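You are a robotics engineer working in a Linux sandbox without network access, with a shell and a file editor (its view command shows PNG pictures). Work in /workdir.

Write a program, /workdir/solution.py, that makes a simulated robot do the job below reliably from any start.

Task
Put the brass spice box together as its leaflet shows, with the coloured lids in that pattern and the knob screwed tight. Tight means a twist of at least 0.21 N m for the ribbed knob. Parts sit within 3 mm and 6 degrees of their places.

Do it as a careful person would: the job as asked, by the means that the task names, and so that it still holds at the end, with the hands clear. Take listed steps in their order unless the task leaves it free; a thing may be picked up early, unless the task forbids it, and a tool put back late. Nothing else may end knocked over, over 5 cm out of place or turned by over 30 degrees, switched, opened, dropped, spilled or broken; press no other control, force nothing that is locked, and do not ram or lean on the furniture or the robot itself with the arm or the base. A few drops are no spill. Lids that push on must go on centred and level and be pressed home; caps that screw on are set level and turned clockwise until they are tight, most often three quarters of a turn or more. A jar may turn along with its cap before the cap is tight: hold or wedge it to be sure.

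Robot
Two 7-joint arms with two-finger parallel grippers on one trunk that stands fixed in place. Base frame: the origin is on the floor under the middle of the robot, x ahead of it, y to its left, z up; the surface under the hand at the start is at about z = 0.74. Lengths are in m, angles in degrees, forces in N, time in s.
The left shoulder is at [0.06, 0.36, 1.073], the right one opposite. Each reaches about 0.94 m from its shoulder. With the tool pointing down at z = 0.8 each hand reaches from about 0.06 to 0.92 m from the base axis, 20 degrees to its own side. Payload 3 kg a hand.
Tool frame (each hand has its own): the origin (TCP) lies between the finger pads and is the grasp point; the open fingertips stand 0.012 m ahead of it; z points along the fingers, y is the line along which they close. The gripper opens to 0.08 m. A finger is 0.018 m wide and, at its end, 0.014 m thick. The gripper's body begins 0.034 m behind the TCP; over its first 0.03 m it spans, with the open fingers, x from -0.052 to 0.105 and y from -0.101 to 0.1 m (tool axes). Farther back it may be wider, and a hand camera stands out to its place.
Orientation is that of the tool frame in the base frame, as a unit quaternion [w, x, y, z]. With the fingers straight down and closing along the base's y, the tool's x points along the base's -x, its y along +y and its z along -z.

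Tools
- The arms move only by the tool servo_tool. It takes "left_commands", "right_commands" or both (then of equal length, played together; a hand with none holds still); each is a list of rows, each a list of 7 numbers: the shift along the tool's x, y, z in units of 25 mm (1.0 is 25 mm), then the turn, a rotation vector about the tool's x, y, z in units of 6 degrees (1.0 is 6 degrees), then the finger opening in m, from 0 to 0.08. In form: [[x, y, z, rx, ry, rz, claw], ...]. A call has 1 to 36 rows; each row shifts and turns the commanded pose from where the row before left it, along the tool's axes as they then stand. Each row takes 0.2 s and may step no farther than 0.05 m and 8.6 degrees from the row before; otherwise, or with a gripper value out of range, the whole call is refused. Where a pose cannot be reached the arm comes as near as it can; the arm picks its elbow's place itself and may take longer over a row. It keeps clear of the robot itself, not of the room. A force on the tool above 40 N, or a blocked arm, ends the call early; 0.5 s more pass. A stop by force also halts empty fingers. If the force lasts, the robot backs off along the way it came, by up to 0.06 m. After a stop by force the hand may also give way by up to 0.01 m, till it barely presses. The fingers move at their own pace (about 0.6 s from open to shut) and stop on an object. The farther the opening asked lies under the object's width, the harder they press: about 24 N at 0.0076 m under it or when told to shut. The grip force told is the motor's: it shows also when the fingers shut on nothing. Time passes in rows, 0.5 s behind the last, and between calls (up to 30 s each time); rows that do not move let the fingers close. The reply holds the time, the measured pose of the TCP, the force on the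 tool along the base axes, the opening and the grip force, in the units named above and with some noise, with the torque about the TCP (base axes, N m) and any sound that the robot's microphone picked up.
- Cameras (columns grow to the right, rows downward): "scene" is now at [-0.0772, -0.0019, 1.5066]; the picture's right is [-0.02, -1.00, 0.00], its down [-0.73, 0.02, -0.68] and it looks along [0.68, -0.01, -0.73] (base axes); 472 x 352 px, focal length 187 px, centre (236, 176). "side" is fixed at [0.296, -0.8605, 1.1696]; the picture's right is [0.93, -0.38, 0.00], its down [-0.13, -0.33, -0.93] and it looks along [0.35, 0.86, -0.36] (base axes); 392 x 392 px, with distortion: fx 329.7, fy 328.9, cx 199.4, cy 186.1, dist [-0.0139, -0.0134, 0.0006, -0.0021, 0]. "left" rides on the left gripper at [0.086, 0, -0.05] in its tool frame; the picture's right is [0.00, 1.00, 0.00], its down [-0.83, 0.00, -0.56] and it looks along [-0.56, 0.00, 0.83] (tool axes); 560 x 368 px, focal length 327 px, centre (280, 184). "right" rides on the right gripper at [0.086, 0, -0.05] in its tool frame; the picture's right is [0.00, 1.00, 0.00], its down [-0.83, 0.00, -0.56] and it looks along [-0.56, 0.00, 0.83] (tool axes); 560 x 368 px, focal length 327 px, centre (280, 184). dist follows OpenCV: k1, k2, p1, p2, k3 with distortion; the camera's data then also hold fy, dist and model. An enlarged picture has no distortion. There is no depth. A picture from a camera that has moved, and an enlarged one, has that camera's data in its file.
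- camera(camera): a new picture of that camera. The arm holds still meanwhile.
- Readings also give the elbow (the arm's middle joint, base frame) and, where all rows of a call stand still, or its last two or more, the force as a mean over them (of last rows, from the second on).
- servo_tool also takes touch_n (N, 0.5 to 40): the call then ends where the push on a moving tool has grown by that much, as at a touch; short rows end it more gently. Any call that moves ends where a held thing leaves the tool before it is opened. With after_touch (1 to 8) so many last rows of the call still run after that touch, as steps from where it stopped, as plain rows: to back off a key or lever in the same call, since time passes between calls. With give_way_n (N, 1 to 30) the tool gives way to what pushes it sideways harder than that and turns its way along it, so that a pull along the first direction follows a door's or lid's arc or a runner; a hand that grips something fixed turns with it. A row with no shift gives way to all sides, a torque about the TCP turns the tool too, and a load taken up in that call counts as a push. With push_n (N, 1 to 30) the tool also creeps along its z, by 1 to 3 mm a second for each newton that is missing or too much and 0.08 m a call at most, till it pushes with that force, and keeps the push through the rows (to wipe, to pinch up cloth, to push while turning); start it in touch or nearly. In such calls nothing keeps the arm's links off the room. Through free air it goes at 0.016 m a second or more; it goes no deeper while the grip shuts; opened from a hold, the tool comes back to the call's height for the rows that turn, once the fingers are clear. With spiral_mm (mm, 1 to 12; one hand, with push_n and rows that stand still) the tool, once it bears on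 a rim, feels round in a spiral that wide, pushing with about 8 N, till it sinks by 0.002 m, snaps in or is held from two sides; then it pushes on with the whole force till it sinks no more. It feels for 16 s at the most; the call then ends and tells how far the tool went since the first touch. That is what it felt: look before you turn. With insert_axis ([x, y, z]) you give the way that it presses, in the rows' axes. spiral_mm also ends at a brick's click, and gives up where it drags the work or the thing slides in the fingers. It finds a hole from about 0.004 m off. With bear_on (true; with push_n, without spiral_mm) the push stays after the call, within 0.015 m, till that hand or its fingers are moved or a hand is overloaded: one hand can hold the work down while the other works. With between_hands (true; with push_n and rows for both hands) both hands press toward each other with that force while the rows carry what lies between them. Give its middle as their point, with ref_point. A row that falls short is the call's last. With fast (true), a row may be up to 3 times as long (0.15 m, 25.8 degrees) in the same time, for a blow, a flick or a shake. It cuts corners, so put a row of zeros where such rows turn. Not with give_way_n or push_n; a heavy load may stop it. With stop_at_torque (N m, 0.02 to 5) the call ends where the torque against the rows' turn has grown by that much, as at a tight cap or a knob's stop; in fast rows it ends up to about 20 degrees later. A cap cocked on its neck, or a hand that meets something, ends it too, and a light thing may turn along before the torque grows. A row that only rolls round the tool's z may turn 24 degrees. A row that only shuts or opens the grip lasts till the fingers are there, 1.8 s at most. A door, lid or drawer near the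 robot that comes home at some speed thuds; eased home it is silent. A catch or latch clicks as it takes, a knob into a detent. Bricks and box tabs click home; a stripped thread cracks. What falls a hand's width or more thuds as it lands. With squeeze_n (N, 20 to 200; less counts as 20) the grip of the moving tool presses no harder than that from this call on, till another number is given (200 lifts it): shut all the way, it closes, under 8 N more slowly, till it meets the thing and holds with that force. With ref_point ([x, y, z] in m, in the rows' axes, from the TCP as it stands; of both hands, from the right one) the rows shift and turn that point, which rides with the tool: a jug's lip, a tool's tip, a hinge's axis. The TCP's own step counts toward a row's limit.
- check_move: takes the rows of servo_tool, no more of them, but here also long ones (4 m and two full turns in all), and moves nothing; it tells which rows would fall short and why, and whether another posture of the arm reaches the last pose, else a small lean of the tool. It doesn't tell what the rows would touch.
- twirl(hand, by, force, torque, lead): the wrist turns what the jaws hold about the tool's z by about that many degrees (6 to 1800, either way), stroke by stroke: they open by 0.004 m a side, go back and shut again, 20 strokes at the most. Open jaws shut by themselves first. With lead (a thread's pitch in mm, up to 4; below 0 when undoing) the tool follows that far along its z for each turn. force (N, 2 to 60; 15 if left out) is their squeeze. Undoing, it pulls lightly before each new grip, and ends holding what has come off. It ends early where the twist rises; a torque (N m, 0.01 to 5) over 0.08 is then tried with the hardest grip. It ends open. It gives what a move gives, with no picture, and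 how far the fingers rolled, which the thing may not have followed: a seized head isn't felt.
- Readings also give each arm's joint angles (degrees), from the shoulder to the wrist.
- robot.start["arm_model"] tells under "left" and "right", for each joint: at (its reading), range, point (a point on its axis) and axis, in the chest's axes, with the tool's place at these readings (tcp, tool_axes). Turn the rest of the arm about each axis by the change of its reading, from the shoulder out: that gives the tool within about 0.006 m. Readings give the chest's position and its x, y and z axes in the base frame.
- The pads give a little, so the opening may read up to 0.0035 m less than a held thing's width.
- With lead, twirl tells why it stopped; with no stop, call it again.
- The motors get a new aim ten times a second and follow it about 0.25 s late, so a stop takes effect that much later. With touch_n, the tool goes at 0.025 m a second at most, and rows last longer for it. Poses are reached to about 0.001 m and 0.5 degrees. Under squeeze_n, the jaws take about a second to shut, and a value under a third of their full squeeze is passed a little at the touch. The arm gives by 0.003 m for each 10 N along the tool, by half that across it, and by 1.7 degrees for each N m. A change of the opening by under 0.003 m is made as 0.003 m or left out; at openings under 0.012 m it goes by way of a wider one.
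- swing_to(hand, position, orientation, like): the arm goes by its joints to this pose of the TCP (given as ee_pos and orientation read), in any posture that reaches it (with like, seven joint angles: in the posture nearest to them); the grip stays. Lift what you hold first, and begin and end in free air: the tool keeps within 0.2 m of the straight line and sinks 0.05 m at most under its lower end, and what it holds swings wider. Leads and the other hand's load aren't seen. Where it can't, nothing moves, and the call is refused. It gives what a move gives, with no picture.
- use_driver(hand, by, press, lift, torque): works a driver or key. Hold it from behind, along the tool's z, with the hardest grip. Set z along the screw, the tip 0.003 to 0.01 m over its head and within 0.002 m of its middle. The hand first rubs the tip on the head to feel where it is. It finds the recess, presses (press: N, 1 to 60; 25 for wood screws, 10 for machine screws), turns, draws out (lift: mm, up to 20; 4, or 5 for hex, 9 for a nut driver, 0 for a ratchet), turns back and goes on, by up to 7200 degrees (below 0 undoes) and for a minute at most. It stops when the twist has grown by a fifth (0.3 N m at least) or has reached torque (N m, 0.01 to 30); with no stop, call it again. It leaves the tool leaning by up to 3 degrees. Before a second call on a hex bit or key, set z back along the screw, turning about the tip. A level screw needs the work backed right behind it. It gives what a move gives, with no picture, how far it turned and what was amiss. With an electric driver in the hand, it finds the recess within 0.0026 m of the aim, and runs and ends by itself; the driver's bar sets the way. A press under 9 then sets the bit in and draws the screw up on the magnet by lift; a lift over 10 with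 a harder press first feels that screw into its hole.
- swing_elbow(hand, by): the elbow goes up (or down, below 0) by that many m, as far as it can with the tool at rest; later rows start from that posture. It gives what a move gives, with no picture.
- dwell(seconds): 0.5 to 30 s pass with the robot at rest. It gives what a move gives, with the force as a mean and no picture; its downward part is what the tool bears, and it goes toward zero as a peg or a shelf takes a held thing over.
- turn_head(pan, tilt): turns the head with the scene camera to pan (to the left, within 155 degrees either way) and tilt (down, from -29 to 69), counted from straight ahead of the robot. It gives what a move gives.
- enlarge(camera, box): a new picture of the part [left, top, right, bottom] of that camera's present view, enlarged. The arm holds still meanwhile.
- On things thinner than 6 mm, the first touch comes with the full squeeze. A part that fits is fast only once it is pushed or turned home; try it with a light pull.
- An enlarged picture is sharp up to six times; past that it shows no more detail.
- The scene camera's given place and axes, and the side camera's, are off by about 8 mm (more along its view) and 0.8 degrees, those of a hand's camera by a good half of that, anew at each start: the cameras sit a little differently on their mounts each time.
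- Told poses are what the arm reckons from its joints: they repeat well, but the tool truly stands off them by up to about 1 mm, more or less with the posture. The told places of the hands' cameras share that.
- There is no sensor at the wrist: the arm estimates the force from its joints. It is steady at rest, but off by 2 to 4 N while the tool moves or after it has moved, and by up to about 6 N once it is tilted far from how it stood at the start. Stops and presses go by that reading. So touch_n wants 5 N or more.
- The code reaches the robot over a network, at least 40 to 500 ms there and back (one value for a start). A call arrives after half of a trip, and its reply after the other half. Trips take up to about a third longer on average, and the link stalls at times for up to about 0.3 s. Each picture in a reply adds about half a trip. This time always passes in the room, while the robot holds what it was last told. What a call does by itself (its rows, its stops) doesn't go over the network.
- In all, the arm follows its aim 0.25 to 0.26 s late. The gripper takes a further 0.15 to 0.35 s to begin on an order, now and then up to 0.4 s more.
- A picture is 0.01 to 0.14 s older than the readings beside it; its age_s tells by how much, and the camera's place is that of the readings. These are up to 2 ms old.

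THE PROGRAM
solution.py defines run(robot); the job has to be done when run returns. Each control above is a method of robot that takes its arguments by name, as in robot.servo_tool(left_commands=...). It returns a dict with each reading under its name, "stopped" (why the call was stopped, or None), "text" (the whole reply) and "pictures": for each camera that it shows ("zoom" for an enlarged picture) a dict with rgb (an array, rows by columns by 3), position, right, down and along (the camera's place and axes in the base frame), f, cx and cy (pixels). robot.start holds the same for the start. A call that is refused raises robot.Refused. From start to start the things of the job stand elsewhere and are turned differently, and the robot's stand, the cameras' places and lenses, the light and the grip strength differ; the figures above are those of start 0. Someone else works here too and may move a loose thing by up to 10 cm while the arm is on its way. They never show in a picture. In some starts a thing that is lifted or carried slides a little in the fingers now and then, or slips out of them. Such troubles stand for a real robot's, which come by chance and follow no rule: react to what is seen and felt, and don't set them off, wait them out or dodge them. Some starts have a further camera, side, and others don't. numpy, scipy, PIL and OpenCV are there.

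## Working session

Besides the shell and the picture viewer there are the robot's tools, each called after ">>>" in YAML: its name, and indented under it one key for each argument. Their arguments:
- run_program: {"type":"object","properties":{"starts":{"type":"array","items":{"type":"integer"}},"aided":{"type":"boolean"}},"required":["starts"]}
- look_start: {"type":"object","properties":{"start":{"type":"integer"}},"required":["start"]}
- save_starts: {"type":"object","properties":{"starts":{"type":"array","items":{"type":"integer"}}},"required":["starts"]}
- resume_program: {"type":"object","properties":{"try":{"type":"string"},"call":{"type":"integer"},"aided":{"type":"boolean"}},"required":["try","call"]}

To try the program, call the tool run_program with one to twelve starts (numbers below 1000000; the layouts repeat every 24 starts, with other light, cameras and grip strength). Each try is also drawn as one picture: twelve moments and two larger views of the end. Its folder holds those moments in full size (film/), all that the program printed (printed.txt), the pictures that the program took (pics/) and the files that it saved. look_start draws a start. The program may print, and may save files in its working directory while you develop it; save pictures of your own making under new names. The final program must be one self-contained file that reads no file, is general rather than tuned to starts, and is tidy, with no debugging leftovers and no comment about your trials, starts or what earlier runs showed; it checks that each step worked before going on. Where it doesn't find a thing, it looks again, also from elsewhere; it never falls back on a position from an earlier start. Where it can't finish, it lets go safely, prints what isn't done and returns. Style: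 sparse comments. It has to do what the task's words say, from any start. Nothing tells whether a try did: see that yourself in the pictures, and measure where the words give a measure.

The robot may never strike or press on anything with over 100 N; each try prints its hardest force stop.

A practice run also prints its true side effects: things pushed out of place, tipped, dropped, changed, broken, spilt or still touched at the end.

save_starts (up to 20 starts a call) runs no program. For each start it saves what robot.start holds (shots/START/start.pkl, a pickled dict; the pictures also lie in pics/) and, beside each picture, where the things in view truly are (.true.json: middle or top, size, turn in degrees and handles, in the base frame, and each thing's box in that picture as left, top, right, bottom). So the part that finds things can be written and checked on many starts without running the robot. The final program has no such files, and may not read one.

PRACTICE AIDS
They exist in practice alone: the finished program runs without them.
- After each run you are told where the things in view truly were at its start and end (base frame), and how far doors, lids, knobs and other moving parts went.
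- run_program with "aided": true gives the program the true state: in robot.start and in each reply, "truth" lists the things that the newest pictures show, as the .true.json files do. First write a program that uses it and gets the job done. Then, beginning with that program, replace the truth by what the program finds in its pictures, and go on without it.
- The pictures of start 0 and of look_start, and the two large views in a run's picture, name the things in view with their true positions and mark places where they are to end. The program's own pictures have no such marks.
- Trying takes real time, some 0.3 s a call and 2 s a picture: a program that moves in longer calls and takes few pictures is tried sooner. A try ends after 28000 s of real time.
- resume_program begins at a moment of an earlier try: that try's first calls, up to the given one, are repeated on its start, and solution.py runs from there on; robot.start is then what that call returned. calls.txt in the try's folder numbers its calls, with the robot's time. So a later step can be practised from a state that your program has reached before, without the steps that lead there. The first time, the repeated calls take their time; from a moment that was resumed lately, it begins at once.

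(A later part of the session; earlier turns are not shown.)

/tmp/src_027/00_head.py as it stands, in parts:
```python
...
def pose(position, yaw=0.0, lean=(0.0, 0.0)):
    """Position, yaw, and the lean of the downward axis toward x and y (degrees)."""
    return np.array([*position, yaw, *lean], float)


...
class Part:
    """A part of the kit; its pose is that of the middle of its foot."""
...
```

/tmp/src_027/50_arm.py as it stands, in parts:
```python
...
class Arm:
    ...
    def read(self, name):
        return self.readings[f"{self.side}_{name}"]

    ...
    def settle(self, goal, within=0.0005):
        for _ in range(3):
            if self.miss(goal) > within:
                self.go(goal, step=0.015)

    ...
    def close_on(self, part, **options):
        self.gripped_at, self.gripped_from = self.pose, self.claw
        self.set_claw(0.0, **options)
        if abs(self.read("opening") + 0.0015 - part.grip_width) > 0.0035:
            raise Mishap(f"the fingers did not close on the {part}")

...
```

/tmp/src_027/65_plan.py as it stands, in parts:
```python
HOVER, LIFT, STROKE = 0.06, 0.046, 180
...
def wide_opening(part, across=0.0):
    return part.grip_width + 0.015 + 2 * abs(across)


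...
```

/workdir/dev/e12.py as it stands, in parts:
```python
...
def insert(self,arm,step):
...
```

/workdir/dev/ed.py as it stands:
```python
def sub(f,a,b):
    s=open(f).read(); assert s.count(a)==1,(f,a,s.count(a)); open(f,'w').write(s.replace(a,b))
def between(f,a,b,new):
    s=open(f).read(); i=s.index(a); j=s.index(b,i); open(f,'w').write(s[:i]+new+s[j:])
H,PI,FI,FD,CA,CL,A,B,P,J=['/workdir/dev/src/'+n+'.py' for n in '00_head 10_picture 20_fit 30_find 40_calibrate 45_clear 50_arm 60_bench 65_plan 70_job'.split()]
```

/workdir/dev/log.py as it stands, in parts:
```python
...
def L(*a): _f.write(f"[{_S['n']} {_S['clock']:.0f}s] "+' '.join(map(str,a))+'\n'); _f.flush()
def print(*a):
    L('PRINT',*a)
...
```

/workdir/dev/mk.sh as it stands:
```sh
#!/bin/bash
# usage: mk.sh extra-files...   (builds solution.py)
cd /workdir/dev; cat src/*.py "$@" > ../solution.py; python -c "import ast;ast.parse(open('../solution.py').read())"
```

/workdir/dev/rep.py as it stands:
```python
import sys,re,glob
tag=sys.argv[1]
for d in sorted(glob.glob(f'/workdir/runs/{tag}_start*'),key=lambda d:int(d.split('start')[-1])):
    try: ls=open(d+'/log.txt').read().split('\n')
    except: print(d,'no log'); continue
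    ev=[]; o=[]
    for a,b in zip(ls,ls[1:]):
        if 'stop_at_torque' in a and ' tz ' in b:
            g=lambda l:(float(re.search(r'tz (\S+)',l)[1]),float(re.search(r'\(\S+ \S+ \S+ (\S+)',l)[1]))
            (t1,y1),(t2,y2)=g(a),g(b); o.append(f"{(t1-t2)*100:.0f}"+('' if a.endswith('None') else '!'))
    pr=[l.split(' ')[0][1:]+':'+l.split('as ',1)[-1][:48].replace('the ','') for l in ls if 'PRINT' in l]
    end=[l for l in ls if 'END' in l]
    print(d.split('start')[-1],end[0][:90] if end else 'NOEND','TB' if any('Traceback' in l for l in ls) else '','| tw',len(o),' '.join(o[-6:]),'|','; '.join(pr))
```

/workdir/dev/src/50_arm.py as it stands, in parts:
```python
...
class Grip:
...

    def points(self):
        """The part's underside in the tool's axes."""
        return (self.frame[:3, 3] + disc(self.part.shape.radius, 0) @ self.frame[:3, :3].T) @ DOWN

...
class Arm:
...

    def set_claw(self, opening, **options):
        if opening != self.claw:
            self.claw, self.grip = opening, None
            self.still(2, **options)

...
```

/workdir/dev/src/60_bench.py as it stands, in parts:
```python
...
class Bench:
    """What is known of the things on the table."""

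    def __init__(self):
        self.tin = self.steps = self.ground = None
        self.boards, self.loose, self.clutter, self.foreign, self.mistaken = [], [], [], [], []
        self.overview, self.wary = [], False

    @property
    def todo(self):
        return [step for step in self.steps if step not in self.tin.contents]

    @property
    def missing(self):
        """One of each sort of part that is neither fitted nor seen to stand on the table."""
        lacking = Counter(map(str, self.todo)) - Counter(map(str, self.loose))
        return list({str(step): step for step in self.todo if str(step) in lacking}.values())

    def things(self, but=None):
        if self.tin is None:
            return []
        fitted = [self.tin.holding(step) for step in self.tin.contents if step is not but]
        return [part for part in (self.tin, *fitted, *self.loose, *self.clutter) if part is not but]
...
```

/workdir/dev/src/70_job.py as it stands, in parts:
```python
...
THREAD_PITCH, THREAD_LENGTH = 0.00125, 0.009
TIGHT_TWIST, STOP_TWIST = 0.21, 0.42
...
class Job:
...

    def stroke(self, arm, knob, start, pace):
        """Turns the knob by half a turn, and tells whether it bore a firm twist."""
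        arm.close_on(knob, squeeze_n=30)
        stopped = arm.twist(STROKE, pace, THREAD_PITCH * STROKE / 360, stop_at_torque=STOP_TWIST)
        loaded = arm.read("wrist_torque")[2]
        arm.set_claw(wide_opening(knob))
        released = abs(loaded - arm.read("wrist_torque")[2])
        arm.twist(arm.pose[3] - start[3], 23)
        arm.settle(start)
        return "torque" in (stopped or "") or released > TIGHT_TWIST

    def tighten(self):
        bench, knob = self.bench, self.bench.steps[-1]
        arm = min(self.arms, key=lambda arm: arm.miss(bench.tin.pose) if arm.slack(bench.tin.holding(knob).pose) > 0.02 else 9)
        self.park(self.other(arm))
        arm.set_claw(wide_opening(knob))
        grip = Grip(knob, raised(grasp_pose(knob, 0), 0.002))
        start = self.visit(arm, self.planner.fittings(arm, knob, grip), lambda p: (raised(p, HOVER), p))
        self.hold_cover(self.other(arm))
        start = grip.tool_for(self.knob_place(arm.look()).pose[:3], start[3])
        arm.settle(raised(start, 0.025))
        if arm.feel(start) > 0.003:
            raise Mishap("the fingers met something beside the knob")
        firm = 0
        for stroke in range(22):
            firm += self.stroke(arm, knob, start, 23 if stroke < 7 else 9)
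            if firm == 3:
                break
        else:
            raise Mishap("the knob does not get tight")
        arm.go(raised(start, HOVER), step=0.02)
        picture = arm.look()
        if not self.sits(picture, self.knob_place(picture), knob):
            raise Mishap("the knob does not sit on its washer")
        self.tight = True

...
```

```bash
cd /workdir; python dev/rep.py 028; for s in 72 75 79 86; do echo == $s; grep -h "COCK\|sits.*lid\|PRINT\|FALLEN\|RIGHT" runs/028_start$s/log.txt | cut -c1-150 | awk '!/sits.*True.*tilt [01]\]/' | head -40; done
```

```text
72 [1094 1388s] END todo [] tight True cpu 129  | tw 15 -2 -4 2 6! -5! -16! | 116:cup slipped out of fingers.; 331:red lid is not where it was seen.; 545:red lid slipped out of fingers.; 618:red lid is not where it was seen.; 743:green lid is not where it was seen.; 1094:[1094 1388s] PRINT The spice box is put together
75 [783 1200s] END todo [] tight True cpu 54  | tw 15 -7 -9 -3 -31! -17! -20! | 263:right hand finds no clear way.; 783:[783 1200s] PRINT The spice box is put together 
79 [1265 1621s] END todo [] tight True cpu 194  | tw 16 -1 7 3! -3! 14 3! | 279:white lid is not where it was seen.; 441:green lid is not where it was seen.; 569:blue lid is not where it was seen.; 695:red lid is not where it was seen.; 839:green lid is not where it was seen.; 967:blue lid is not where it was seen.; 1265:[1265 1621s] PRINT The spice box is put together
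86 [1113 1475s] END todo [] tight True cpu 121  | tw 15 -4 -2 0 5! 12! 27 | 26:leaflet cannot be read.; 207:cup slipped out of fingers.; 237:cup is not where it was seen.; 322:cup is not where it was seen.; 529:blue lid slipped out of fingers.; 640:red lid slipped out of fingers.; 817:blue lid is not where it was seen.; 1113:[1113 1475s] PRINT The spice box is put together
== 72
[116 151s] PRINT Looking again, as the cup slipped out of the fingers.
[283 351s] COCK white lid [ 1.6 -4.2] off [ 1.9 -4.6  6.1]
[286 354s]   sits white lid False T[err -1.3 1.7 dz 3.6 tilt 16]
[327 399s] COCK red lid [-0.8  3.7] off [-0.6  3.4  5.3]
[330 401s]   sits red lid False T[err 0.8 -2.7 dz 3.4 tilt 21]
[331 401s] PRINT Looking again, as the red lid is not where it was seen.
[367 441s] FALLEN red lid n3 at [ 0.485 -0.     0.766] -> (0.4681 -0.0501 0.7752 0.0 -8.3 19.5) lean 21 score 0.78 cpu 20 T[red cup lid 21 [ 1. -0. -2
[370 466s] RIGHT right w0.0125 (0.4704 -0.0554 0.7981 119.2 -0.0 0.0) resid 2
[450 555s] COCK green lid [-2.   1.8] off [-1.4  2.6  5.7]
[453 558s]   sits green lid False T[err 0.6 -3.0 dz 1.4 tilt 11]
[501 610s] COCK blue lid [3.4 1. ] off [3.4 1.5 5.8]
[504 613s]   sits blue lid False T[err -1.2 -2.7 dz 1.5 tilt 13]
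[545 656s] PRINT Looking again, as the red lid slipped out of the fingers.
[614 737s] COCK red lid [ 2.6 -0. ] off [2.5 0.6 5.3]
[617 740s]   sits red lid False T[err 0.1 -2.2 dz 1.2 tilt 12]
[618 740s] PRINT Looking again, as the red lid is not where it was seen.
[651 776s] FALLEN red lid n3 at [0.485 0.    0.766] -> (0.5041 0.0555 0.7753 0.0 11.2 5.8) lean 13 score 0.85 cpu 18 T[red cup lid 12 [0. 0. 0.]]
[654 799s] RIGHT left w0.0125 (0.5010 0.0539 0.7989 -150.4 -0.0 -0.0) resid 1
[739 898s] COCK green lid [0.4 4.1] off [0.4 4.7 5.9]
[742 901s]   sits green lid False T[err 0.7 -3.9 dz 5.0 tilt 18]
[743 901s] PRINT Looking again, as the green lid is not where it was seen.
[779 939s] FALLEN green lid n3 at [ 0.486 -0.     0.766] -> (0.4492 0.0438 0.7759 0.0 3.0 17.9) lean 18 score 0.82 cpu 19 T[green cup lid 18 [ 2. -1. 
[782 965s] RIGHT right w0.0125 (0.4483 0.0389 0.7991 74.1 -8.8 -30.8) resid 2
[866 1067s] COCK blue lid [ 3.5 -0.6] off [ 3.6 -0.3  5.3]
[869 1070s]   sits blue lid False T[err -1.6 -1.8 dz 4.1 tilt 15]
[1094 1388s] PRINT The spice box is put together and its knob is tight.
== 75
[248 379s] COCK white lid [ 1.6 -4.2] off [ 1.6 -2.6  3.5]
[251 382s]   sits white lid False T[err -0.6 0.6 dz 1.8 tilt 10]
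[263 398s] PRINT Looking again, as the right hand finds no clear way.
[343 508s] COCK red lid [-0.8  3.7] off [-0.6  4.   4.6]
[346 512s]   sits red lid False T[err -0.1 -3.1 dz 3.8 tilt 16]
[397 594s] COCK green lid [-2.   1.8] off [-1.5  1.9 -0.4]
[422 629s] COCK blue lid [3.4 1. ] off [4.2 1.1 5.2]
[425 632s]   sits blue lid False T[err -2.1 -0.2 dz 1.8 tilt 14]
[485 721s] COCK red lid [ 2.6 -0. ] off [ 1.2  0.7 -0. ]
[509 756s] COCK green lid [0.4 4.1] off [1.2 4.4 4.4]
[512 759s]   sits green lid False T[err -0.8 -2.6 dz 3.2 tilt 15]
[555 819s] COCK blue lid [ 3.5 -0.6] off [ 4.1 -1.   5.8]
[558 822s]   sits blue lid False T[err -1.6 0.0 dz 2.0 tilt 12]
[783 1200s] PRINT The spice box is put together and its knob is tight.
== 79
[272 334s] COCK white lid [ 1.6 -4.2] off [ 1.7 -4.   5.3]
[275 337s]   sits white lid False T[err -0.1 1.3 dz 2.4 tilt 17]
[279 340s] PRINT Looking again, as the white lid is not where it was seen.
[313 378s] FALLEN white lid n3 at [0.607 0.    0.766] -> (0.6095 -0.0048 0.7757 0.0 6.9 -16.1) lean 18 score 0.94 cpu 19 T[white cup lid 17 [ 0. -1.  
[316 403s] RIGHT left w0.0125 (0.6076 -0.0004 0.7990 -65.6 0.0 -0.0) resid 0
[397 492s] COCK red lid [-0.8  3.7] off [1.1 3.6 4.5]
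[400 495s]   sits red lid False T[err -0.8 -2.5 dz 2.9 tilt 14]
[437 532s] COCK green lid [-2.   1.8] off [-1.4  1.8  5.2]
[440 535s]   sits green lid False T[err 1.6 -0.7 dz 2.6 tilt 13]
[441 535s] PRINT Looking again, as the green lid is not where it was seen.
[476 571s] FALLEN green lid n3 at [ 0.607 -0.     0.766] -> (0.6524 -0.0259 0.7750 0.0 -8.8 4.9) lean 10 score 0.86 cpu 19 T[green cup lid 13 [-0.  0.
[479 595s] RIGHT right w0.0125 (0.6549 -0.0273 0.7988 147.4 -0.0 0.0) resid 1
[565 691s] COCK blue lid [3.4 1. ] off [4.9 1.3 5.5]
[568 694s]   sits blue lid False T[err -1.8 -1.4 dz 2.5 tilt 18]
[569 694s] PRINT Looking again, as the blue lid is not where it was seen.
[602 730s] FALLEN blue lid n3 at [0.608 0.    0.766] -> (0.6613 0.0290 0.7757 0.0 17.4 4.4) lean 18 score 0.92 cpu 19 T[blue cup lid 18 [ 0. -1.  0.]]
[605 756s] RIGHT left w0.0125 (0.6565 0.0278 0.7989 11.2 0.0 0.0) resid 1
[687 852s] COCK red lid [ 2.6 -0. ] off [4.2 0.9 5.1]
[690 854s]   sits red lid False T[err -1.4 -0.6 dz 2.7 tilt 13]
[695 858s] PRINT Looking again, as the red lid is not where it was seen.
[728 893s] FALLEN red lid n3 at [0.608 0.001 0.766] -> (0.6113 0.0574 0.7750 0.0 12.1 4.7) lean 13 score 0.86 cpu 19 T[red cup lid 13 [ 0. -0. -0.]]
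[731 916s] RIGHT left w0.0125 (0.6080 0.0561 0.7986 -156.8 -0.0 -0.0) resid 0
[835 1038s] COCK green lid [0.4 4.1] off [0.3 4.6 4.9]
[838 1041s]   sits green lid False T[err 0.3 -3.2 dz 4.6 tilt 21]
[839 1041s] PRINT Looking again, as the green lid is not where it was seen.
[873 1078s] FALLEN green lid n3 at [0.607 0.    0.766] -> (0.5586 0.0349 0.7758 0.0 -1.1 20.2) lean 20 score 0.93 cpu 18 T[green cup lid 21 [-0. -1. -
[876 1100s] RIGHT left w0.0125 (0.5589 0.0294 0.7989 -89.1 0.0 -0.0) resid 1
[960 1192s] COCK blue lid [ 3.5 -0.6] off [ 4.6 -1.1  4.7]
[963 1195s]   sits blue lid False T[err -2.1 -0.2 dz 5.0 tilt 17]
[967 1198s] PRINT Looking again, as the blue lid is not where it was seen.
[1000 1232s] FALLEN blue lid n3 at [0.608 0.    0.766] -> (0.5644 -0.0281 0.7757 0.0 16.3 -2.2) lean 16 score 0.89 cpu 16 T[blue cup lid 17 [ 1. -1.  
[1003 1255s] RIGHT left w0.0125 (0.5599 -0.0275 0.7990 -9.6 0.0 -0.0) resid 1
[1265 1621s] PRINT The spice box is put together and its knob is tight.
== 86
[26 26s] PRINT Looking again, as the leaflet cannot be read.
[207 261s] PRINT Looking again, as the cup slipped out of the fingers.
[237 294s] PRINT Looking again, as the cup is not where it was seen.
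[272 331s] FALLEN cup n3 at [ 0.669 -0.357  0.743] -> (0.6548 -0.3455 0.7618 0.0 -26.7 86.5) lean 91 score 0.63 cpu 7 T[spice cup 90 [1. 0. 1.]]
[275 344s] RIGHT right w0.042 (0.6598 -0.3617 0.7617 107.4 4.8 -15.3) resid 57
[322 403s] PRINT Looking again, as the cup is not where it was seen.
[414 517s] COCK white lid [ 1.6 -4.2] off [ 1.2 -3.9  5.6]
[417 520s]   sits white lid False T[err -0.4 2.3 dz 4.8 tilt 16]
[462 570s] COCK red lid [-0.8  3.7] off [-0.9  4.6  5.4]
[465 573s]   sits red lid False T[err 0.7 -1.4 dz 4.1 tilt 14]
[513 640s] COCK green lid [-2.   1.8] off [-1.1  0.2  0.6]
[529 657s] PRINT Looking again, as the blue lid slipped out of the fingers.
[621 772s] COCK red lid [3.4 1. ] off [4.  1.3 6.2]
[624 774s]   sits red lid False T[err -1.4 -0.5 dz 1.7 tilt 12]
[640 791s] PRINT Looking again, as the red lid slipped out of the fingers.
[672 827s] FALLEN red lid n3 at [0.607 0.023 0.766] -> (0.6074 0.0503 0.7792 0.0 -1.0 -8.6) lean 9 score 0.81 cpu 19 T[red cup lid 9 [-0. -0. -1.]]
[675 852s] RIGHT left w0.0125 (0.6077 0.0527 0.8030 -97.5 -0.0 -0.0) resid 0
[782 983s] COCK green lid [ 2.6 -0. ] off [ 1.4  0.4 -0.9]
[810 1018s] COCK blue lid [0.4 4.1] off [1.2 3.4 4.8]
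[813 1021s]   sits blue lid False T[err -1.1 -1.6 dz 5.0 tilt 19]
[817 1024s] PRINT Looking again, as the blue lid is not where it was seen.
[851 1064s] FALLEN blue lid n3 at [0.608 0.022 0.766] -> (0.5584 0.0042 0.7752 0.0 6.9 17.2) lean 19 score 0.88 cpu 18 T[blue cup lid 19 [ 0.  0. -0.]
[854 1086s] RIGHT left w0.0125 (0.5565 -0.0005 0.7984 -115.5 -0.0 -0.0) resid 1
[1113 1475s] PRINT The spice box is put together and its knob is tight.
```

```bash
cd /workdir; for s in 79 75 72; do echo == $s; grep -A1 "stop_at_torque" runs/028_start$s/log.txt | grep -v "^--" | tail -12 | cut -c1-210; done
```

```text
== 79
[1220 1542s]     l {'stop_at_torque': 0.42} (0.6061 -0.0011 0.8439 -167.5 -0.0 0.1) F [1.2, -0.1, 1.5] tz 0.27 op 0.0293 | None
[1221 1544s]     l {} (0.6059 -0.0011 0.8441 -167.5 -0.0 0.1) F [0.3, 0.0, 1.5] tz 0.28 op 0.0464 | None
[1227 1556s]     l {'stop_at_torque': 0.42} (0.6063 -0.0014 0.8440 -167.8 0.1 0.0) F [-2.7, -0.2, 4.0] tz 0.3 op 0.0293 | None
[1228 1558s]     l {} (0.6061 -0.0013 0.8441 -167.9 0.2 0.0) F [0.1, -1.4, 1.0] tz 0.23 op 0.0464 | None
[1234 1567s]     l {'stop_at_torque': 0.42} (0.6063 -0.0011 0.8447 -17.4 -0.0 -0.0) F [0.2, 0.8, 1.8] tz 0.32 op 0.0289 | stopped in row 6 (left hand): the torque grew by the amount asked; the commanded pose is
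[1235 1568s]     l {} (0.6069 -0.0010 0.8446 -17.4 -0.0 -0.0) F [-0.1, -0.1, -0.1] tz 0.29 op 0.0456 | None
[1239 1575s]     l {'stop_at_torque': 0.42} (0.6070 0.0002 0.8438 -56.8 -0.1 -0.1) F [1.0, -0.2, 0.7] tz 0.33 op 0.0289 | stopped in row 10 (left hand): the torque grew by the amount asked; the commanded pose i
[1240 1577s]     l {} (0.6068 0.0002 0.8440 -56.8 -0.1 -0.1) F [-0.7, -0.9, 0.6] tz 0.36 op 0.0456 | None
[1245 1590s]     l {'stop_at_torque': 0.42} (0.6063 -0.0016 0.8444 -167.4 0.2 -0.1) F [2.3, -2.9, 1.8] tz 0.35 op 0.0293 | None
[1246 1591s]     l {} (0.6060 -0.0017 0.8437 -167.5 0.2 -0.1) F [-0.8, -0.7, -0.4] tz 0.21 op 0.046 | None
[1252 1602s]     l {'stop_at_torque': 0.42} (0.6066 0.0004 0.8446 -61.3 0.2 0.0) F [-0.2, 0.1, 1.4] tz 0.3 op 0.0289 | stopped in row 11 (left hand): the torque grew by the amount asked; the commanded pose is 
[1253 1603s]     l {} (0.6064 0.0005 0.8448 -61.3 0.2 0.0) F [-0.3, -0.3, -0.4] tz 0.27 op 0.046 | None
== 75
[735 1110s]     l {'stop_at_torque': 0.42} (0.5684 0.0531 0.8436 -165.3 -0.0 0.1) F [3.1, 2.3, -0.8] tz 0.01 op 0.0287 | None
[736 1112s]     l {} (0.5670 0.0520 0.8436 -164.8 -0.0 0.1) F [0.7, -0.4, -1.1] tz 0.08 op 0.0455 | None
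[742 1126s]     l {'stop_at_torque': 0.42} (0.5676 0.0524 0.8436 -164.8 0.3 0.2) F [1.3, -1.5, 0.1] tz -0.1 op 0.0287 | None
[743 1127s]     l {} (0.5675 0.0524 0.8437 -164.8 0.3 0.2) F [0.7, -1.4, 0.2] tz -0.01 op 0.0455 | None
[749 1142s]     l {'stop_at_torque': 0.42} (0.5672 0.0525 0.8441 -165.5 -0.5 0.1) F [-2.2, 0.1, 1.1] tz -0.01 op 0.0287 | None
[750 1143s]     l {} (0.5674 0.0525 0.8443 -165.4 0.1 0.0) F [0.7, 0.2, 0.5] tz 0.02 op 0.0455 | None
[756 1154s]     l {'stop_at_torque': 0.42} (0.5676 0.0526 0.8434 -41.6 0.1 0.3) F [0.4, 1.7, 0.1] tz -0.34 op 0.0287 | stopped in row 9 (left hand): the torque grew by the amount asked; the commanded pose is n
[757 1156s]     l {} (0.5674 0.0526 0.8435 -41.0 0.1 0.3) F [0.3, 0.9, -0.1] tz -0.03 op 0.0455 | None
[763 1167s]     l {'stop_at_torque': 0.42} (0.5678 0.0533 0.8437 -26.8 0.1 0.1) F [1.1, 0.5, -0.2] tz -0.17 op 0.029 | stopped in row 7 (left hand): the torque grew by the amount asked; the commanded pose is n
[764 1168s]     l {} (0.5677 0.0533 0.8438 -26.2 0.1 0.1) F [0.3, 0.8, -0.3] tz 0.0 op 0.0459 | None
[770 1177s]     l {'stop_at_torque': 0.42} (0.5675 0.0521 0.8446 4.4 -0.3 0.1) F [-0.5, -0.8, 0.0] tz -0.25 op 0.0284 | stopped in row 4 (left hand): the torque grew by the amount asked; the commanded pose is n
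[771 1179s]     l {} (0.5686 0.0526 0.8448 5.0 -0.3 -0.0) F [-0.8, 0.9, 0.6] tz -0.05 op 0.0455 | None
== 72
[1049 1313s]     l {'stop_at_torque': 0.42} (0.4851 0.0006 0.8435 -174.7 0.1 0.2) F [0.4, 2.1, -1.4] tz 0.08 op 0.0286 | None
[1050 1314s]     l {} (0.4850 0.0006 0.8436 -174.7 0.1 0.2) F [0.3, 2.3, -1.5] tz 0.1 op 0.0456 | None
[1056 1326s]     l {'stop_at_torque': 0.42} (0.4852 0.0005 0.8431 -174.0 0.3 -0.1) F [2.5, 1.8, -0.7] tz -0.07 op 0.0286 | None
[1057 1328s]     l {} (0.4850 0.0005 0.8433 -174.0 0.3 -0.1) F [1.7, 2.1, -0.6] tz -0.03 op 0.0456 | None
[1061 1338s]     l {'stop_at_torque': 0.42} (0.4849 0.0006 0.8429 -174.3 0.0 -0.1) F [1.9, 1.0, -0.3] tz 0.13 op 0.0286 | None
[1062 1340s]     l {} (0.4847 0.0007 0.8431 -174.3 0.0 -0.1) F [1.0, 1.5, -0.4] tz 0.11 op 0.0456 | None
[1068 1349s]     l {'stop_at_torque': 0.42} (0.4844 0.0004 0.8437 -15.6 -0.1 0.2) F [-0.7, 4.7, -0.5] tz 0.05 op 0.0286 | stopped in row 5 (left hand): the torque grew by the amount asked; the commanded pose is
[1069 1350s]     l {} (0.4855 0.0006 0.8435 -15.6 -0.1 0.2) F [0.6, 3.0, -1.5] tz -0.01 op 0.0456 | None
[1074 1358s]     l {'stop_at_torque': 0.42} (0.4852 0.0008 0.8445 -54.5 0.0 0.3) F [1.1, 2.8, 0.1] tz -0.03 op 0.0288 | stopped in row 10 (left hand): the torque grew by the amount asked; the commanded pose is 
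[1075 1360s]     l {} (0.4848 0.0007 0.8444 -54.5 0.0 0.3) F [0.8, 2.0, -0.5] tz 0.02 op 0.0458 | None
[1081 1369s]     l {'stop_at_torque': 0.42} (0.4849 0.0010 0.8443 -58.6 -0.0 -0.0) F [0.7, 1.6, -1.3] tz -0.14 op 0.029 | stopped in row 10 (left hand): the torque grew by the amount asked; the commanded pose i
[1082 1370s]     l {} (0.4856 0.0012 0.8448 -58.2 -0.0 -0.0) F [1.1, 2.1, -1.5] tz 0.02 op 0.0459 | None
```

```bash
cd /workdir; cat dev/tw.py | head -30; grep -h "torque grew" runs/028_start75/calls.txt | tail -2 | cut -c1-400; tail -5 runs/028_start75/calls.txt | cut -c1-300; cat > dev/t_tw.py <<'E'
import re,glob,sys
for tag in sys.argv[1:]:
  for d in sorted(glob.glob(f'/workdir/runs/{tag}_start*'),key=lambda d:int(d.split('start')[-1])):
    ls=open(d+'/log.txt').read().split('\n'); o=[]
    g=lambda l:(float(re.search(r'tz (\S+)',l)[1]),float(re.search(r'\(\S+ \S+ \S+ (\S+)',l)[1]),float(re.search(r'op (\S+)',l)[1]))
    for p,a,b in zip(ls,ls[1:],ls[2:]):
        if 'stop_at_torque' in a and ' tz ' in b and ' tz ' in p:
            (t0,y0,op),(t1,y1,_),(t2,y2,_)=g(p),g(a),g(b)
            o.append(f"{(y0-y1)%360:3.0f}{' ' if a.endswith('None') else '!'}{(t1-t2)*100:+3.0f}/{(y2-y1)*10:+2.0f}")
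    if o: print(d.split('/')[-1].ljust(12),len(o),f'{op:.4f}',' | '.join(o[-7:]))
E
python dev/t_tw.py 026 027 028
```

```text
import sys,re
for d in sys.argv[1:]:
    ls=open(d+'/log.txt').read().split('\n'); o=[]
    for a,b in zip(ls,ls[1:]):
        if 'stop_at_torque' in a and ' tz ' in b:
            g=lambda l:(float(re.search(r'tz (\S+)',l)[1]),float(re.search(r'\(\S+ \S+ \S+ (\S+)',l)[1]))
            (t1,y1),(t2,y2)=g(a),g(b); o.append(f"{t1-t2:.2f}/{y1-y2:.1f}"+('' if a.endswith('None') else f'!{y1:.0f}'))
    print(d,' '.join(o))
779 1189.0 s check_move
780 1194.2 s servo_tool
781 1196.0 s servo_tool
782 1196.3 s check_move
783 1199.7 s servo_tool
026_start49  15 0.0292 180  -9/+5 | 180  -4/-1 | 180 -12/+0 | 180 +24/+0 | 180 +15/-1 |  24! +6/+0 | 180 +27/+0
026_start50  14 0.0293 180  -5/-3 | 180  -2/+0 | 180  +5/-3 | 180  +5/-1 |   7! +7/+0 |  78!-15/+0 |  15!+12/+0
026_start51  14 0.0291 180  -3/+5 | 180  +5/+0 | 180  +4/-6 | 180  +9/+0 |  23!+11/+0 |  21! -8/+0 |  21! -1/+0
026_start52  14 0.0286 180  +0/+1 | 180  +0/-2 | 180  -2/+0 | 180  -7/+5 |  82!-13/+0 |   6! -4/+1 |   7! -1/+1
026_start54  14 0.0286 180  +2/-3 | 180  +0/+0 | 180  +3/-1 | 180  -3/+0 |  19!-21/+5 |  29!-20/+0 |   6! +3/+0
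026_start58  15 0.0289 180  +0/-3 | 180  +1/+1 | 180  -4/+0 |  30!-17/+5 | 179 +11/-5 |   6!-19/+0 |  48!-13/+0
026_start64  14 0.0288 180  -2/+0 | 180  -3/+0 | 180  -1/+0 | 180  -2/+0 |  57!-14/+0 |  93!-13/+5 |  22!+21/+0
026_start67  14 0.0290 180  -4/+0 | 180  -7/+0 | 180  -1/+0 | 180 +14/-1 |  17!-24/+1 |  19!-16/+5 |   4!-19/+7
026_start68  14 0.0291 180  -1/-1 | 180  +2/+0 | 180  +6/+0 | 180  +0/+1 |  41! -1/-1 |  15! -3/+3 |  16! -2/+0
026_start69  14 0.0288 180  +1/-1 | 180  +2/+0 | 180  +2/+0 | 180  +4/+0 |  86! -4/+1 |  24!+17/+0 |   4! +3/+1
027_start48  14 0.0293 180  -3/-2 | 180  -3/-2 | 180  -3/+0 | 180  +3/+0 |  59!+16/+5 |   3!-16/+2 |  55!-10/+0
027_start53  14 0.0288 180  +2/+0 | 180  -4/+0 | 180  +6/+4 | 180  -2/-1 |  12! -2/+0 |   5!-18/+6 |  15! +1/+0
027_start55  14 0.0291 180  +3/+0 | 180  -4/+0 | 180  -3/+0 | 180  +0/+1 |  14! -5/+6 |  10!-17/+4 |  42!-15/+8
027_start56  14 0.0293 180  +2/+3 | 180  +1/-2 | 180  -5/+0 | 180  +6/-1 |  20! -3/+0 |  20! -2/+0 |  21! -4/+0
027_start59  14 0.0292 180  +4/+5 | 180  +7/+0 | 180  -1/+5 | 180  +0/+0 |  43!+11/+0 |  14! +9/+0 |  15! +6/+1
027_start61  14 0.0292 180  -4/+0 | 180  +3/+0 | 180  +4/-2 | 180  +1/+1 |  16!-14/+5 |  12!-17/+2 |  14!-12/+0
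027_start62  16 0.0292 180  -4/+0 | 180  +8/-1 |  71! +3/+0 | 180  +6/+0 | 180  +4/+0 |  12! +2/+0 |  45! +6/+0
027_start63  14 0.0283 180  -1/+1 | 180  -2/+1 | 180  -3/+0 | 180  -3/+5 |  22!-20/+6 |   6! -8/+0 |   4!-15/+0
027_start65  14 0.0294 180 -11/-1 | 180  -3/+1 | 180  +2/+0 | 180  +9/-5 |  18! -7/+6 |  13! +7/+0 |  18! -9/+1
027_start66  14 0.0290 180  -2/+0 | 180  -8/+4 | 180  -1/+0 | 180  +9/+0 |  39! -5/+0 |   6! -2/-4 |  12! -6/+4
027_start70  14 0.0294 180  +2/+0 | 180 -10/+5 | 180  -1/+5 | 180 +13/+0 |  24! -5/+0 |  57! -5/+0 |  92! +5/+0
027_start71  15 0.0290 180  +4/+0 | 180  +6/+0 | 180  -4/+0 |  30! +5/+0 | 180  -1/+0 |  15! -8/+7 |   8! +2/-2
028_start72  14 0.0286 180  -5/+0 | 180  -2/+0 | 180  -4/+0 | 180  +2/+0 |  21! +6/+0 |  60! -5/+0 |  65!-16/+4
028_start75  14 0.0287 180  +2/+5 | 180  -7/+5 | 180  -9/+0 | 180  -3/+1 |  57!-31/+6 |  42!-17/+6 |  10!-20/+6
028_start79  15 0.0293 180  +3/-3 | 180  -1/+0 | 180  +7/-1 |  30! +3/+0 |  69! -3/+0 | 180 +14/-1 |  74! +3/+0
028_start86  14 0.0288 180  +1/+0 | 180  -4/+1 | 180  -2/+0 | 180  +0/+0 |  20! +5/+0 |  57!+12/+2 | 180 +27/-5
```

```bash
cd /workdir; sed -n 768,774p runs/028_start75/calls.txt; cat > dev/e13.py <<'E'
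import numpy as np
from scipy.spatial.transform import Rotation
SIDE='left'
def run(robot):
    f=open('log.txt','w')
    def yaw(r):
        w,x,y,z=r[SIDE+'_orientation']; m=Rotation.from_quat([x,y,z,w]).as_matrix(); return np.degrees(np.arctan2(-m[1,0],-m[0,0]))
    def go(a,claw,n=2,**k):
        rows=[[0,0,0,0,0,a/6,claw]]+[[0,0,0,0,0,0,claw]]*n
        return robot.servo_tool(**{SIDE+'_commands':rows},**k)
    def series(name,step,count,claw):
        R=[go(step,claw) for _ in range(count)]
        f.write(f"{name} step {step} grip {R[-1][SIDE+'_gripper_force']} op {R[-1][SIDE+'_opening']} yaw {yaw(R[0]):.1f}..{yaw(R[-1]):.1f} "+' '.join(f"{r[SIDE+'_wrist_torque'][2]*100:.0f}" for r in R)+'\n')
        for r in R:
            if r['stopped'] or 'crack' in r['text']: f.write(r['text']+'\n')
        f.flush()
    f.write(robot.start['text']+'\n')
    series('open cw',1.5,8,0.046); series('open acw',-1.5,8,0.046)
    series('close',0,2,0.0)
    series('undo',-1.5,30,0.0)
    series('tighten',1.5,60,0.0)
    series('rest',0,4,0.0)
    series('open',0,2,0.046)
    series('open acw',-1.5,6,0.046)
    series('close',0,2,0.0)
    series('undo',-1.5,30,0.0)
    series('open',0,2,0.046)
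E
cp dev/e13.py solution.py
```

```text
768 1173.7 s servo_tool
769 1175.8 s servo_tool
770 1177.4 s servo_tool
771 1178.8 s servo_tool
772 1180.3 s servo_tool
773 1181.6 s servo_tool
774 1182.8 s servo_tool
```

>>> resume_program:
  try: "028_start75"
  call: 771
  aided: true

```text
start 75: the program ran to its end; ended at 1404 s after 154 calls; force stops 0; side effects: spice cover is still touched; picture: runs/029_start75/film.png
truly, at the start (base frame, m): round spice tin middle [0.569, 0.053, 0.755], turned -97.0 degrees; spice cup middle [0.402, -0.315, 0.757], turned 99.0 degrees; spice cup middle [0.739, -0.079, 0.757], turned -46.0 degrees; spice cup middle [0.531, -0.213, 0.757], turned -103.0 degrees; spice cup middle [0.439, -0.131, 0.757], turned -123.0 degrees; spice cup middle [0.699, -0.243, 0.757], turned -167.0 degrees; spice cup middle [0.349, -0.214, 0.757], turned -110.0 degrees; spice cup middle [0.849, -0.229, 0.757], turned 49.0 degrees; white cup lid middle [0.684, -0.176, 0.75], turned 7.0 degrees; red cup lid middle [0.612, -0.135, 0.75], turned 115.0 degrees; green cup lid middle [0.75, -0.153, 0.75], turned -170.0 degrees; blue cup lid middle [0.742, 0.014, 0.75], turned -98.0 degrees; red cup lid middle [0.873, -0.319, 0.75], turned -157.0 degrees; green cup lid middle [0.798, -0.307, 0.75], turned -9.0 degrees; blue cup lid middle [0.561, -0.282, 0.75], turned 76.0 degrees; glazed cover middle [0.577, 0.291, 0.773], turned -85.0 degrees
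truly, at the end (base frame, m): round spice tin middle [0.57, 0.053, 0.755], turned -97.0 degrees; spice cup middle [0.563, -0.003, 0.761], turned 143.0 degrees; spice cup middle [0.525, 0.087, 0.761], turned 55.0 degrees; spice cup middle [0.622, 0.074, 0.761], turned -108.0 degrees; spice cup middle [0.614, 0.019, 0.761], turned -34.0 degrees; spice cup middle [0.577, 0.108, 0.761], turned -117.0 degrees; spice cup middle [0.57, 0.053, 0.761], turned -83.0 degrees; spice cup middle [0.519, 0.031, 0.761], turned -150.0 degrees; white cup lid middle [0.57, 0.053, 0.782], turned 38.0 degrees; red cup lid middle [0.563, -0.003, 0.782], turned 145.0 degrees; green cup lid middle [0.614, 0.02, 0.782], turned -137.0 degrees; blue cup lid middle [0.519, 0.031, 0.782], turned -123.0 degrees; red cup lid middle [0.578, 0.108, 0.782], turned 152.0 degrees; green cup lid middle [0.525, 0.087, 0.782], turned 61.0 degrees; blue cup lid middle [0.622, 0.075, 0.782], turned 104.0 degrees; glazed cover middle [0.568, 0.052, 0.795], turned -171.0 degrees
```

```bash
cd /workdir; cat runs/029_start75/log.txt | cut -c1-420
```

```text
clock: 1178.8
left_ee_pos: [0.5684, 0.0526, 0.8448]
left_orientation: [-0.004, -0.044, 0.999, 0.0]
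left_wrist_force: [-0.8, 0.9, 0.6]
left_mean force: [-1.13, 0.53, 0.43]
left_wrist_torque: [-0.03, -0.09, -0.05]
left_opening: 0.0455
left_gripper_force: 0.0
left_joint angles: [-6.5, 34.3, 38.4, 115.8, -32.1, 41.0, 57.1]
left_elbow: [0.2961, 0.3348, 1.2968]
right_ee_pos: [0.5692, -0.0433, 0.8108]
right_orientation: [-0.446, 0.549, 0.547, 0.447]
right_wrist_force: [3.4, -2.3, 11.2]
right_mean force: [3.39, -2.32, 11.16]
right_still pressing with: 12
right_wrist_torque: [-0.02, 0.01, 0.38]
right_opening: 0.0
right_gripper_force: 31.1
right_joint angles: [-17.5, 49.0, 35.3, 116.2, 83.2, 52.3, 22.0]
right_elbow: [0.3441, -0.3997, 1.2301]
left joints allow a turn about the tool's z of: [280.0, -120.0]
chest position: [-0.0002, -0.0, 1.073]
chest axes: [[1.0, 0.0, 0.0002], [0.0, 1.0, 0.0], [-0.0002, 0.0, 1.0]]
head pan, tilt: [-0.9, 48.3]
open cw step 1.5 grip 0.0 op 0.0455 yaw 3.6..-7.2 -3 -3 -8 0 -8 -8 -3 4
open acw step -1.5 grip 0.1 op 0.0455 yaw -5.7..4.6 8 5 9 6 2 3 7 2
close step 0 grip 27.3 op 0.0284 yaw 4.9..4.9 11 6
undo step -1.5 grip 27.5 op 0.0284 yaw 5.8..49.7 -25 -17 -13 -14 -18 -3 -5 -13 -2 -2 -9 0 0 1 -1 -1 2 -1 -2 -8 -14 -9 -9 -1 -5 -3 -7 -13 -4 -6
tighten step 1.5 grip 28.2 op 0.0284 yaw 48.7..-39.2 -1 -1 1 1 -3 -5 -1 -6 1 9 7 3 2 -4 -2 7 9 10 12 16 17 12 17 20 9 22 33 27 23 29 29 30 38 43 47 46 49 22 37 41 33 41 41 31 30 26 27 31 17 20 24 23 17 16 8 25 21 28 44 55
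rest step 0 grip 27.9 op 0.0284 yaw -39.5..-39.7 34 40 23 32
open step 0 grip 0.0 op 0.0455 yaw -40.2..-40.2 6 5
open acw step -1.5 grip 0.0 op 0.0455 yaw -38.7..-31.3 5 3 -1 -7 -5 -7
close step 0 grip 27.3 op 0.0287 yaw -31.4..-31.4 3 -17
undo step -1.5 grip 25.9 op 0.0284 yaw -30.1..13.6 -36 -37 -34 -23 -37 -48 -50 -28 -37 -33 -25 -15 -12 -14 -16 -6 -9 -12 -13 -8 -15 -18 -23 -29 -28 -29 -13 -37 -20 -23
open step 0 grip 0.2 op 0.0455 yaw 13.7..13.7 -7 -5
```

```bash
cd /workdir/dev; cat > /tmp/p.py <<'E'
import sys; sys.path.insert(0,'/workdir/dev')
from ed import *
between(J,'    def stroke(','    def tighten','''    def stroke(self, arm, knob, start, pace):
        """Turns the knob by half a turn, and tells whether it seemed to come up firm."""
        arm.close_on(knob, squeeze_n=30)
        stopped = arm.twist(STROKE, pace, THREAD_PITCH * STROKE / 360, stop_at_torque=STOP_TWIST)
        loaded = arm.torque
        arm.set_claw(wide_opening(knob))
        firm = "torque" in (stopped or "") or loaded - arm.torque > TIGHT_TWIST
        arm.roll_back(start)
        return firm

    def wring(self, arm, knob, start):
        """Turns the knob on in small steps, and returns the twist that it bore.

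        No stop is asked for, as the hand springs back from one and loosens the knob.
        """
        def torque_after(angle):
            arm.twist(angle, 4)
            return arm.torque

        arm.close_on(knob, squeeze_n=30)
        loads = [torque_after(3) for _ in range(22)]
        arm.twist(36, 4)
        arm.set_claw(wide_opening(knob))
        idle = np.mean([torque_after(0) for _ in range(4)])
        arm.roll_back(start)
        return np.convolve(loads, np.ones(3) / 3, "valid").max() - idle

''')
sub(J,'''        firm = 0
        for stroke in range(22):
            firm += self.stroke(arm, knob, start, 23 if stroke < 7 else 9)
            if firm == 3:
                break
''','''        for stroke in range(22):
            if self.stroke(arm, knob, start, 23 if stroke < 7 else 9) and self.wring(arm, knob, start) > 1.25 * TIGHT_TWIST:
                break
''')
sub(A,'''    def points(self):
        hand =''','''    @property
    def torque(self):
        """The torque on the tool about the upright."""
        return self.read("wrist_torque")[2]

    def points(self):
        hand =''')
sub(A,'''    def set_claw(''','''    def roll_back(self, start):
        self.twist(self.pose[3] - start[3], 23)
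        self.settle(start)

    def set_claw(''')
E
python /tmp/p.py
cat >> log.py <<'E'
_wring=Job.wring
def wring(self,arm,*a):
    T=[]; tw=Arm.twist
    def twist(s,*b,**k):
        r=tw(s,*b,**k); T.append(f"{s.torque*100:.0f}"); G.append(s.read('gripper_force')); return r
    G=[]; Arm.twist=twist
    try: r=_wring(self,arm,*a)
    finally: Arm.twist=tw
    L(f"WRING {r:.2f} grip {np.median(G[:20]):.0f}",' '.join(T)); return r
Job.wring=wring
E
cat > e14.py <<'E'

def run(robot):
    job=Job(robot); arm=job.arms[1]; knob=Part('knob','brass',pose((0,0,0)))
    start=arm.pose
    arm.set_claw(0.046)
    def undo():
        arm.close_on(knob); T=[]
        for _ in range(30): arm.twist(-1.5,4); T.append(f"{arm.torque*100:.0f}")
        arm.set_claw(0.046); L('UNDO',' '.join(T),'idle',arm.torque); arm.roll_back(start)
    job.wring(arm,knob,start); undo()
    for _ in range(2):
        arm.close_on(knob); arm.twist(-90,9); arm.set_claw(0.046); arm.roll_back(start)
    for _ in range(4): job.wring(arm,knob,start)
    undo()
E
./mk.sh log.py e14.py
```

```text
(no output)
```

>>> resume_program:
  try: "028_start75"
  call: 771
  aided: true

```text
start 75: the program ran to its end; ended at 1556 s after 244 calls; force stops 0; side effects: spice cover is still touched; picture: runs/030_start75/film.png
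truly, at the start (base frame, m): round spice tin middle [0.569, 0.053, 0.755], turned -97.0 degrees; spice cup middle [0.402, -0.315, 0.757], turned 99.0 degrees; spice cup middle [0.739, -0.079, 0.757], turned -46.0 degrees; spice cup middle [0.531, -0.213, 0.757], turned -103.0 degrees; spice cup middle [0.439, -0.131, 0.757], turned -123.0 degrees; spice cup middle [0.699, -0.243, 0.757], turned -167.0 degrees; spice cup middle [0.349, -0.214, 0.757], turned -110.0 degrees; spice cup middle [0.849, -0.229, 0.757], turned 49.0 degrees; white cup lid middle [0.684, -0.176, 0.75], turned 7.0 degrees; red cup lid middle [0.612, -0.135, 0.75], turned 115.0 degrees; green cup lid middle [0.75, -0.153, 0.75], turned -170.0 degrees; blue cup lid middle [0.742, 0.014, 0.75], turned -98.0 degrees; red cup lid middle [0.873, -0.319, 0.75], turned -157.0 degrees; green cup lid middle [0.798, -0.307, 0.75], turned -9.0 degrees; blue cup lid middle [0.561, -0.282, 0.75], turned 76.0 degrees; glazed cover middle [0.577, 0.291, 0.773], turned -85.0 degrees
truly, at the end (base frame, m): round spice tin middle [0.568, 0.052, 0.755], turned -97.0 degrees; spice cup middle [0.561, -0.004, 0.761], turned 143.0 degrees; spice cup middle [0.524, 0.086, 0.761], turned 55.0 degrees; spice cup middle [0.62, 0.073, 0.761], turned -109.0 degrees; spice cup middle [0.612, 0.018, 0.761], turned -35.0 degrees; spice cup middle [0.576, 0.108, 0.761], turned -117.0 degrees; spice cup middle [0.569, 0.052, 0.761], turned -83.0 degrees; spice cup middle [0.517, 0.03, 0.761], turned -150.0 degrees; white cup lid middle [0.569, 0.052, 0.782], turned 38.0 degrees; red cup lid middle [0.561, -0.004, 0.782], turned 145.0 degrees; green cup lid middle [0.612, 0.019, 0.782], turned -137.0 degrees; blue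 cup lid middle [0.518, 0.03, 0.782], turned -123.0 degrees; red cup lid middle [0.577, 0.107, 0.782], turned 152.0 degrees; green cup lid middle [0.524, 0.087, 0.782], turned 61.0 degrees; blue cup lid middle [0.621, 0.074, 0.782], turned 104.0 degrees; glazed cover middle [0.567, 0.052, 0.795], turned 157.0 degrees
```

```bash
cd /workdir; grep "WRING\|UNDO\|Error" runs/030_start75/log.txt | cut -c1-420
```

```text
[34 1230s] WRING 0.38 grip 28 12 36 51 45 36 34 34 40 25 7 15 13 33 51 47 36 37 47 30 29 38 22 35 6 7 6 7 -14
[66 1278s] UNDO -20 -39 -35 -26 -41 -53 -32 -22 -31 -40 -35 -49 -42 -41 -19 -12 -15 -16 -14 -10 -6 -4 -8 -9 -9 -8 -5 -3 -6 -4 idle 0.02
[114 1357s] WRING 0.03 grip 27 13 -2 0 6 1 3 -4 12 5 6 -2 3 2 0 7 1 -6 -10 5 2 5 3 0 5 4 4 4 4
[147 1408s] WRING 0.12 grip 27 5 6 5 -9 -5 -4 6 8 18 0 1 -1 0 -4 -2 -10 -14 -3 0 5 4 16 22 -1 -3 -2 1 5
[180 1458s] WRING 0.48 grip 26 31 14 5 14 22 19 13 31 41 43 42 39 20 33 12 28 3 29 38 46 30 42 31 -7 -8 -3 -6 -9
[210 1506s] WRING 0.46 grip 28 24 31 32 32 34 30 53 33 25 48 19 24 2 35 46 50 37 54 41 26 30 24 21 0 0 2 0 7
[242 1553s] UNDO -8 -9 -15 -16 -22 -38 -25 -35 -34 -29 -38 -38 -45 -42 -47 -36 -42 -31 -30 -33 -18 -16 -20 -18 -28 -15 -27 -30 -32 -21 idle 0.05
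```

View /workdir/runs/028_start79/film.png

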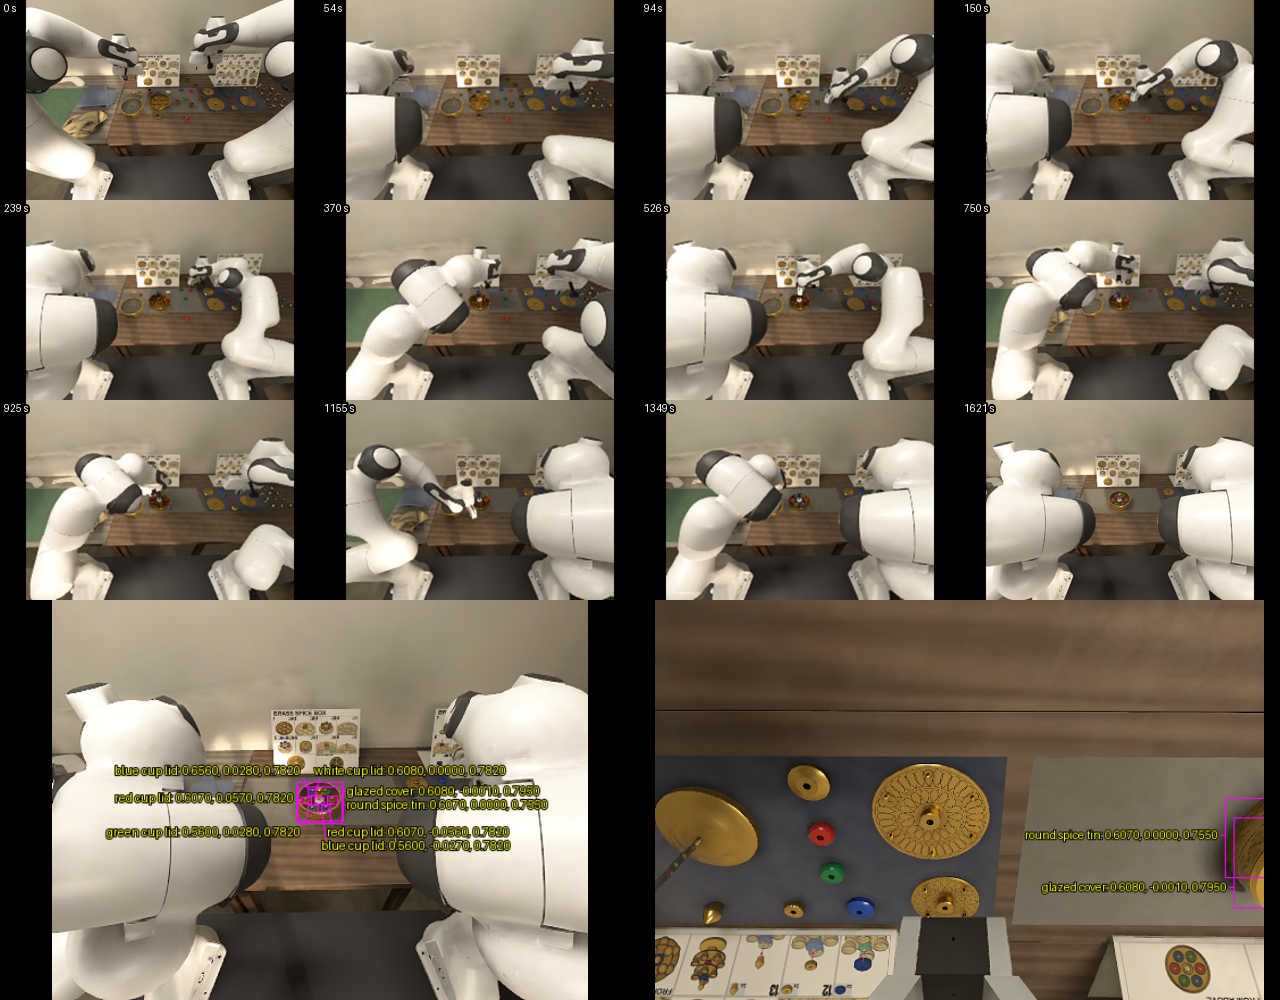

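```bash
cd /workdir/dev; ./mk.sh; cd ..; awk 'length>120{print FILENAME":"FNR": "length}' dev/src/*.py; grep -n "#" dev/src/*.py; python - <<'E'
import ast,re,collections
s=open('/workdir/solution.py').read(); t=ast.parse(s)
names=collections.Counter(re.findall(r'[A-Za-z_]\w*',s))
for n in ast.walk(t):
    if isinstance(n,(ast.FunctionDef,ast.ClassDef)) and names[n.name]<2: print('unused def',n.name)
    if isinstance(n,ast.Name) and isinstance(n.ctx,ast.Store) and names[n.id]<2: print('unused',n.id)
    if isinstance(n,ast.Attribute) and isinstance(n.ctx,ast.Store) and names[n.attr]<2: print('unused attr',n.attr)
    if isinstance(n,ast.alias) and names[n.name]<2: print('unused import',n.name)
    if isinstance(n,ast.FunctionDef):
        used={x.id for x in ast.walk(n) if isinstance(x,ast.Name) and isinstance(x.ctx,ast.Load)}
        for a in n.args.args:
            if a.arg not in used: print('arg',n.name,a.arg)
        for x in ast.walk(n):
            if isinstance(x,ast.Name) and isinstance(x.ctx,ast.Store) and x.id not in used and x.id!='_': print('local',n.name,x.id)
print(len(s.split('\n')))
E
```

```text
dev/src/30_find.py:106: 121
dev/src/30_find.py:110: 125
dev/src/30_find.py:114: 124
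dev/src/35_fallen.py:87: 122
dev/src/45_clear.py:12: 123
dev/src/45_clear.py:60: 124
dev/src/50_arm.py:138: 121
dev/src/50_arm.py:161: 126
dev/src/60_bench.py:103: 124
dev/src/60_bench.py:133: 122
dev/src/65_plan.py:82: 121
dev/src/65_plan.py:92: 124
dev/src/65_plan.py:163: 121
dev/src/65_plan.py:171: 123
dev/src/70_job.py:76: 123
dev/src/70_job.py:224: 123
dev/src/70_job.py:273: 127
dev/src/70_job.py:284: 124
dev/src/20_fit.py:177:        # The upper edge of a lid's rim can pass for the lower edge of a lid that lies farther off.
unused import numpy
unused LID_PLUG
unused def __str__
unused def on_level
arg sample self
arg let_go self
arg stroke self
arg wring self
1884
```

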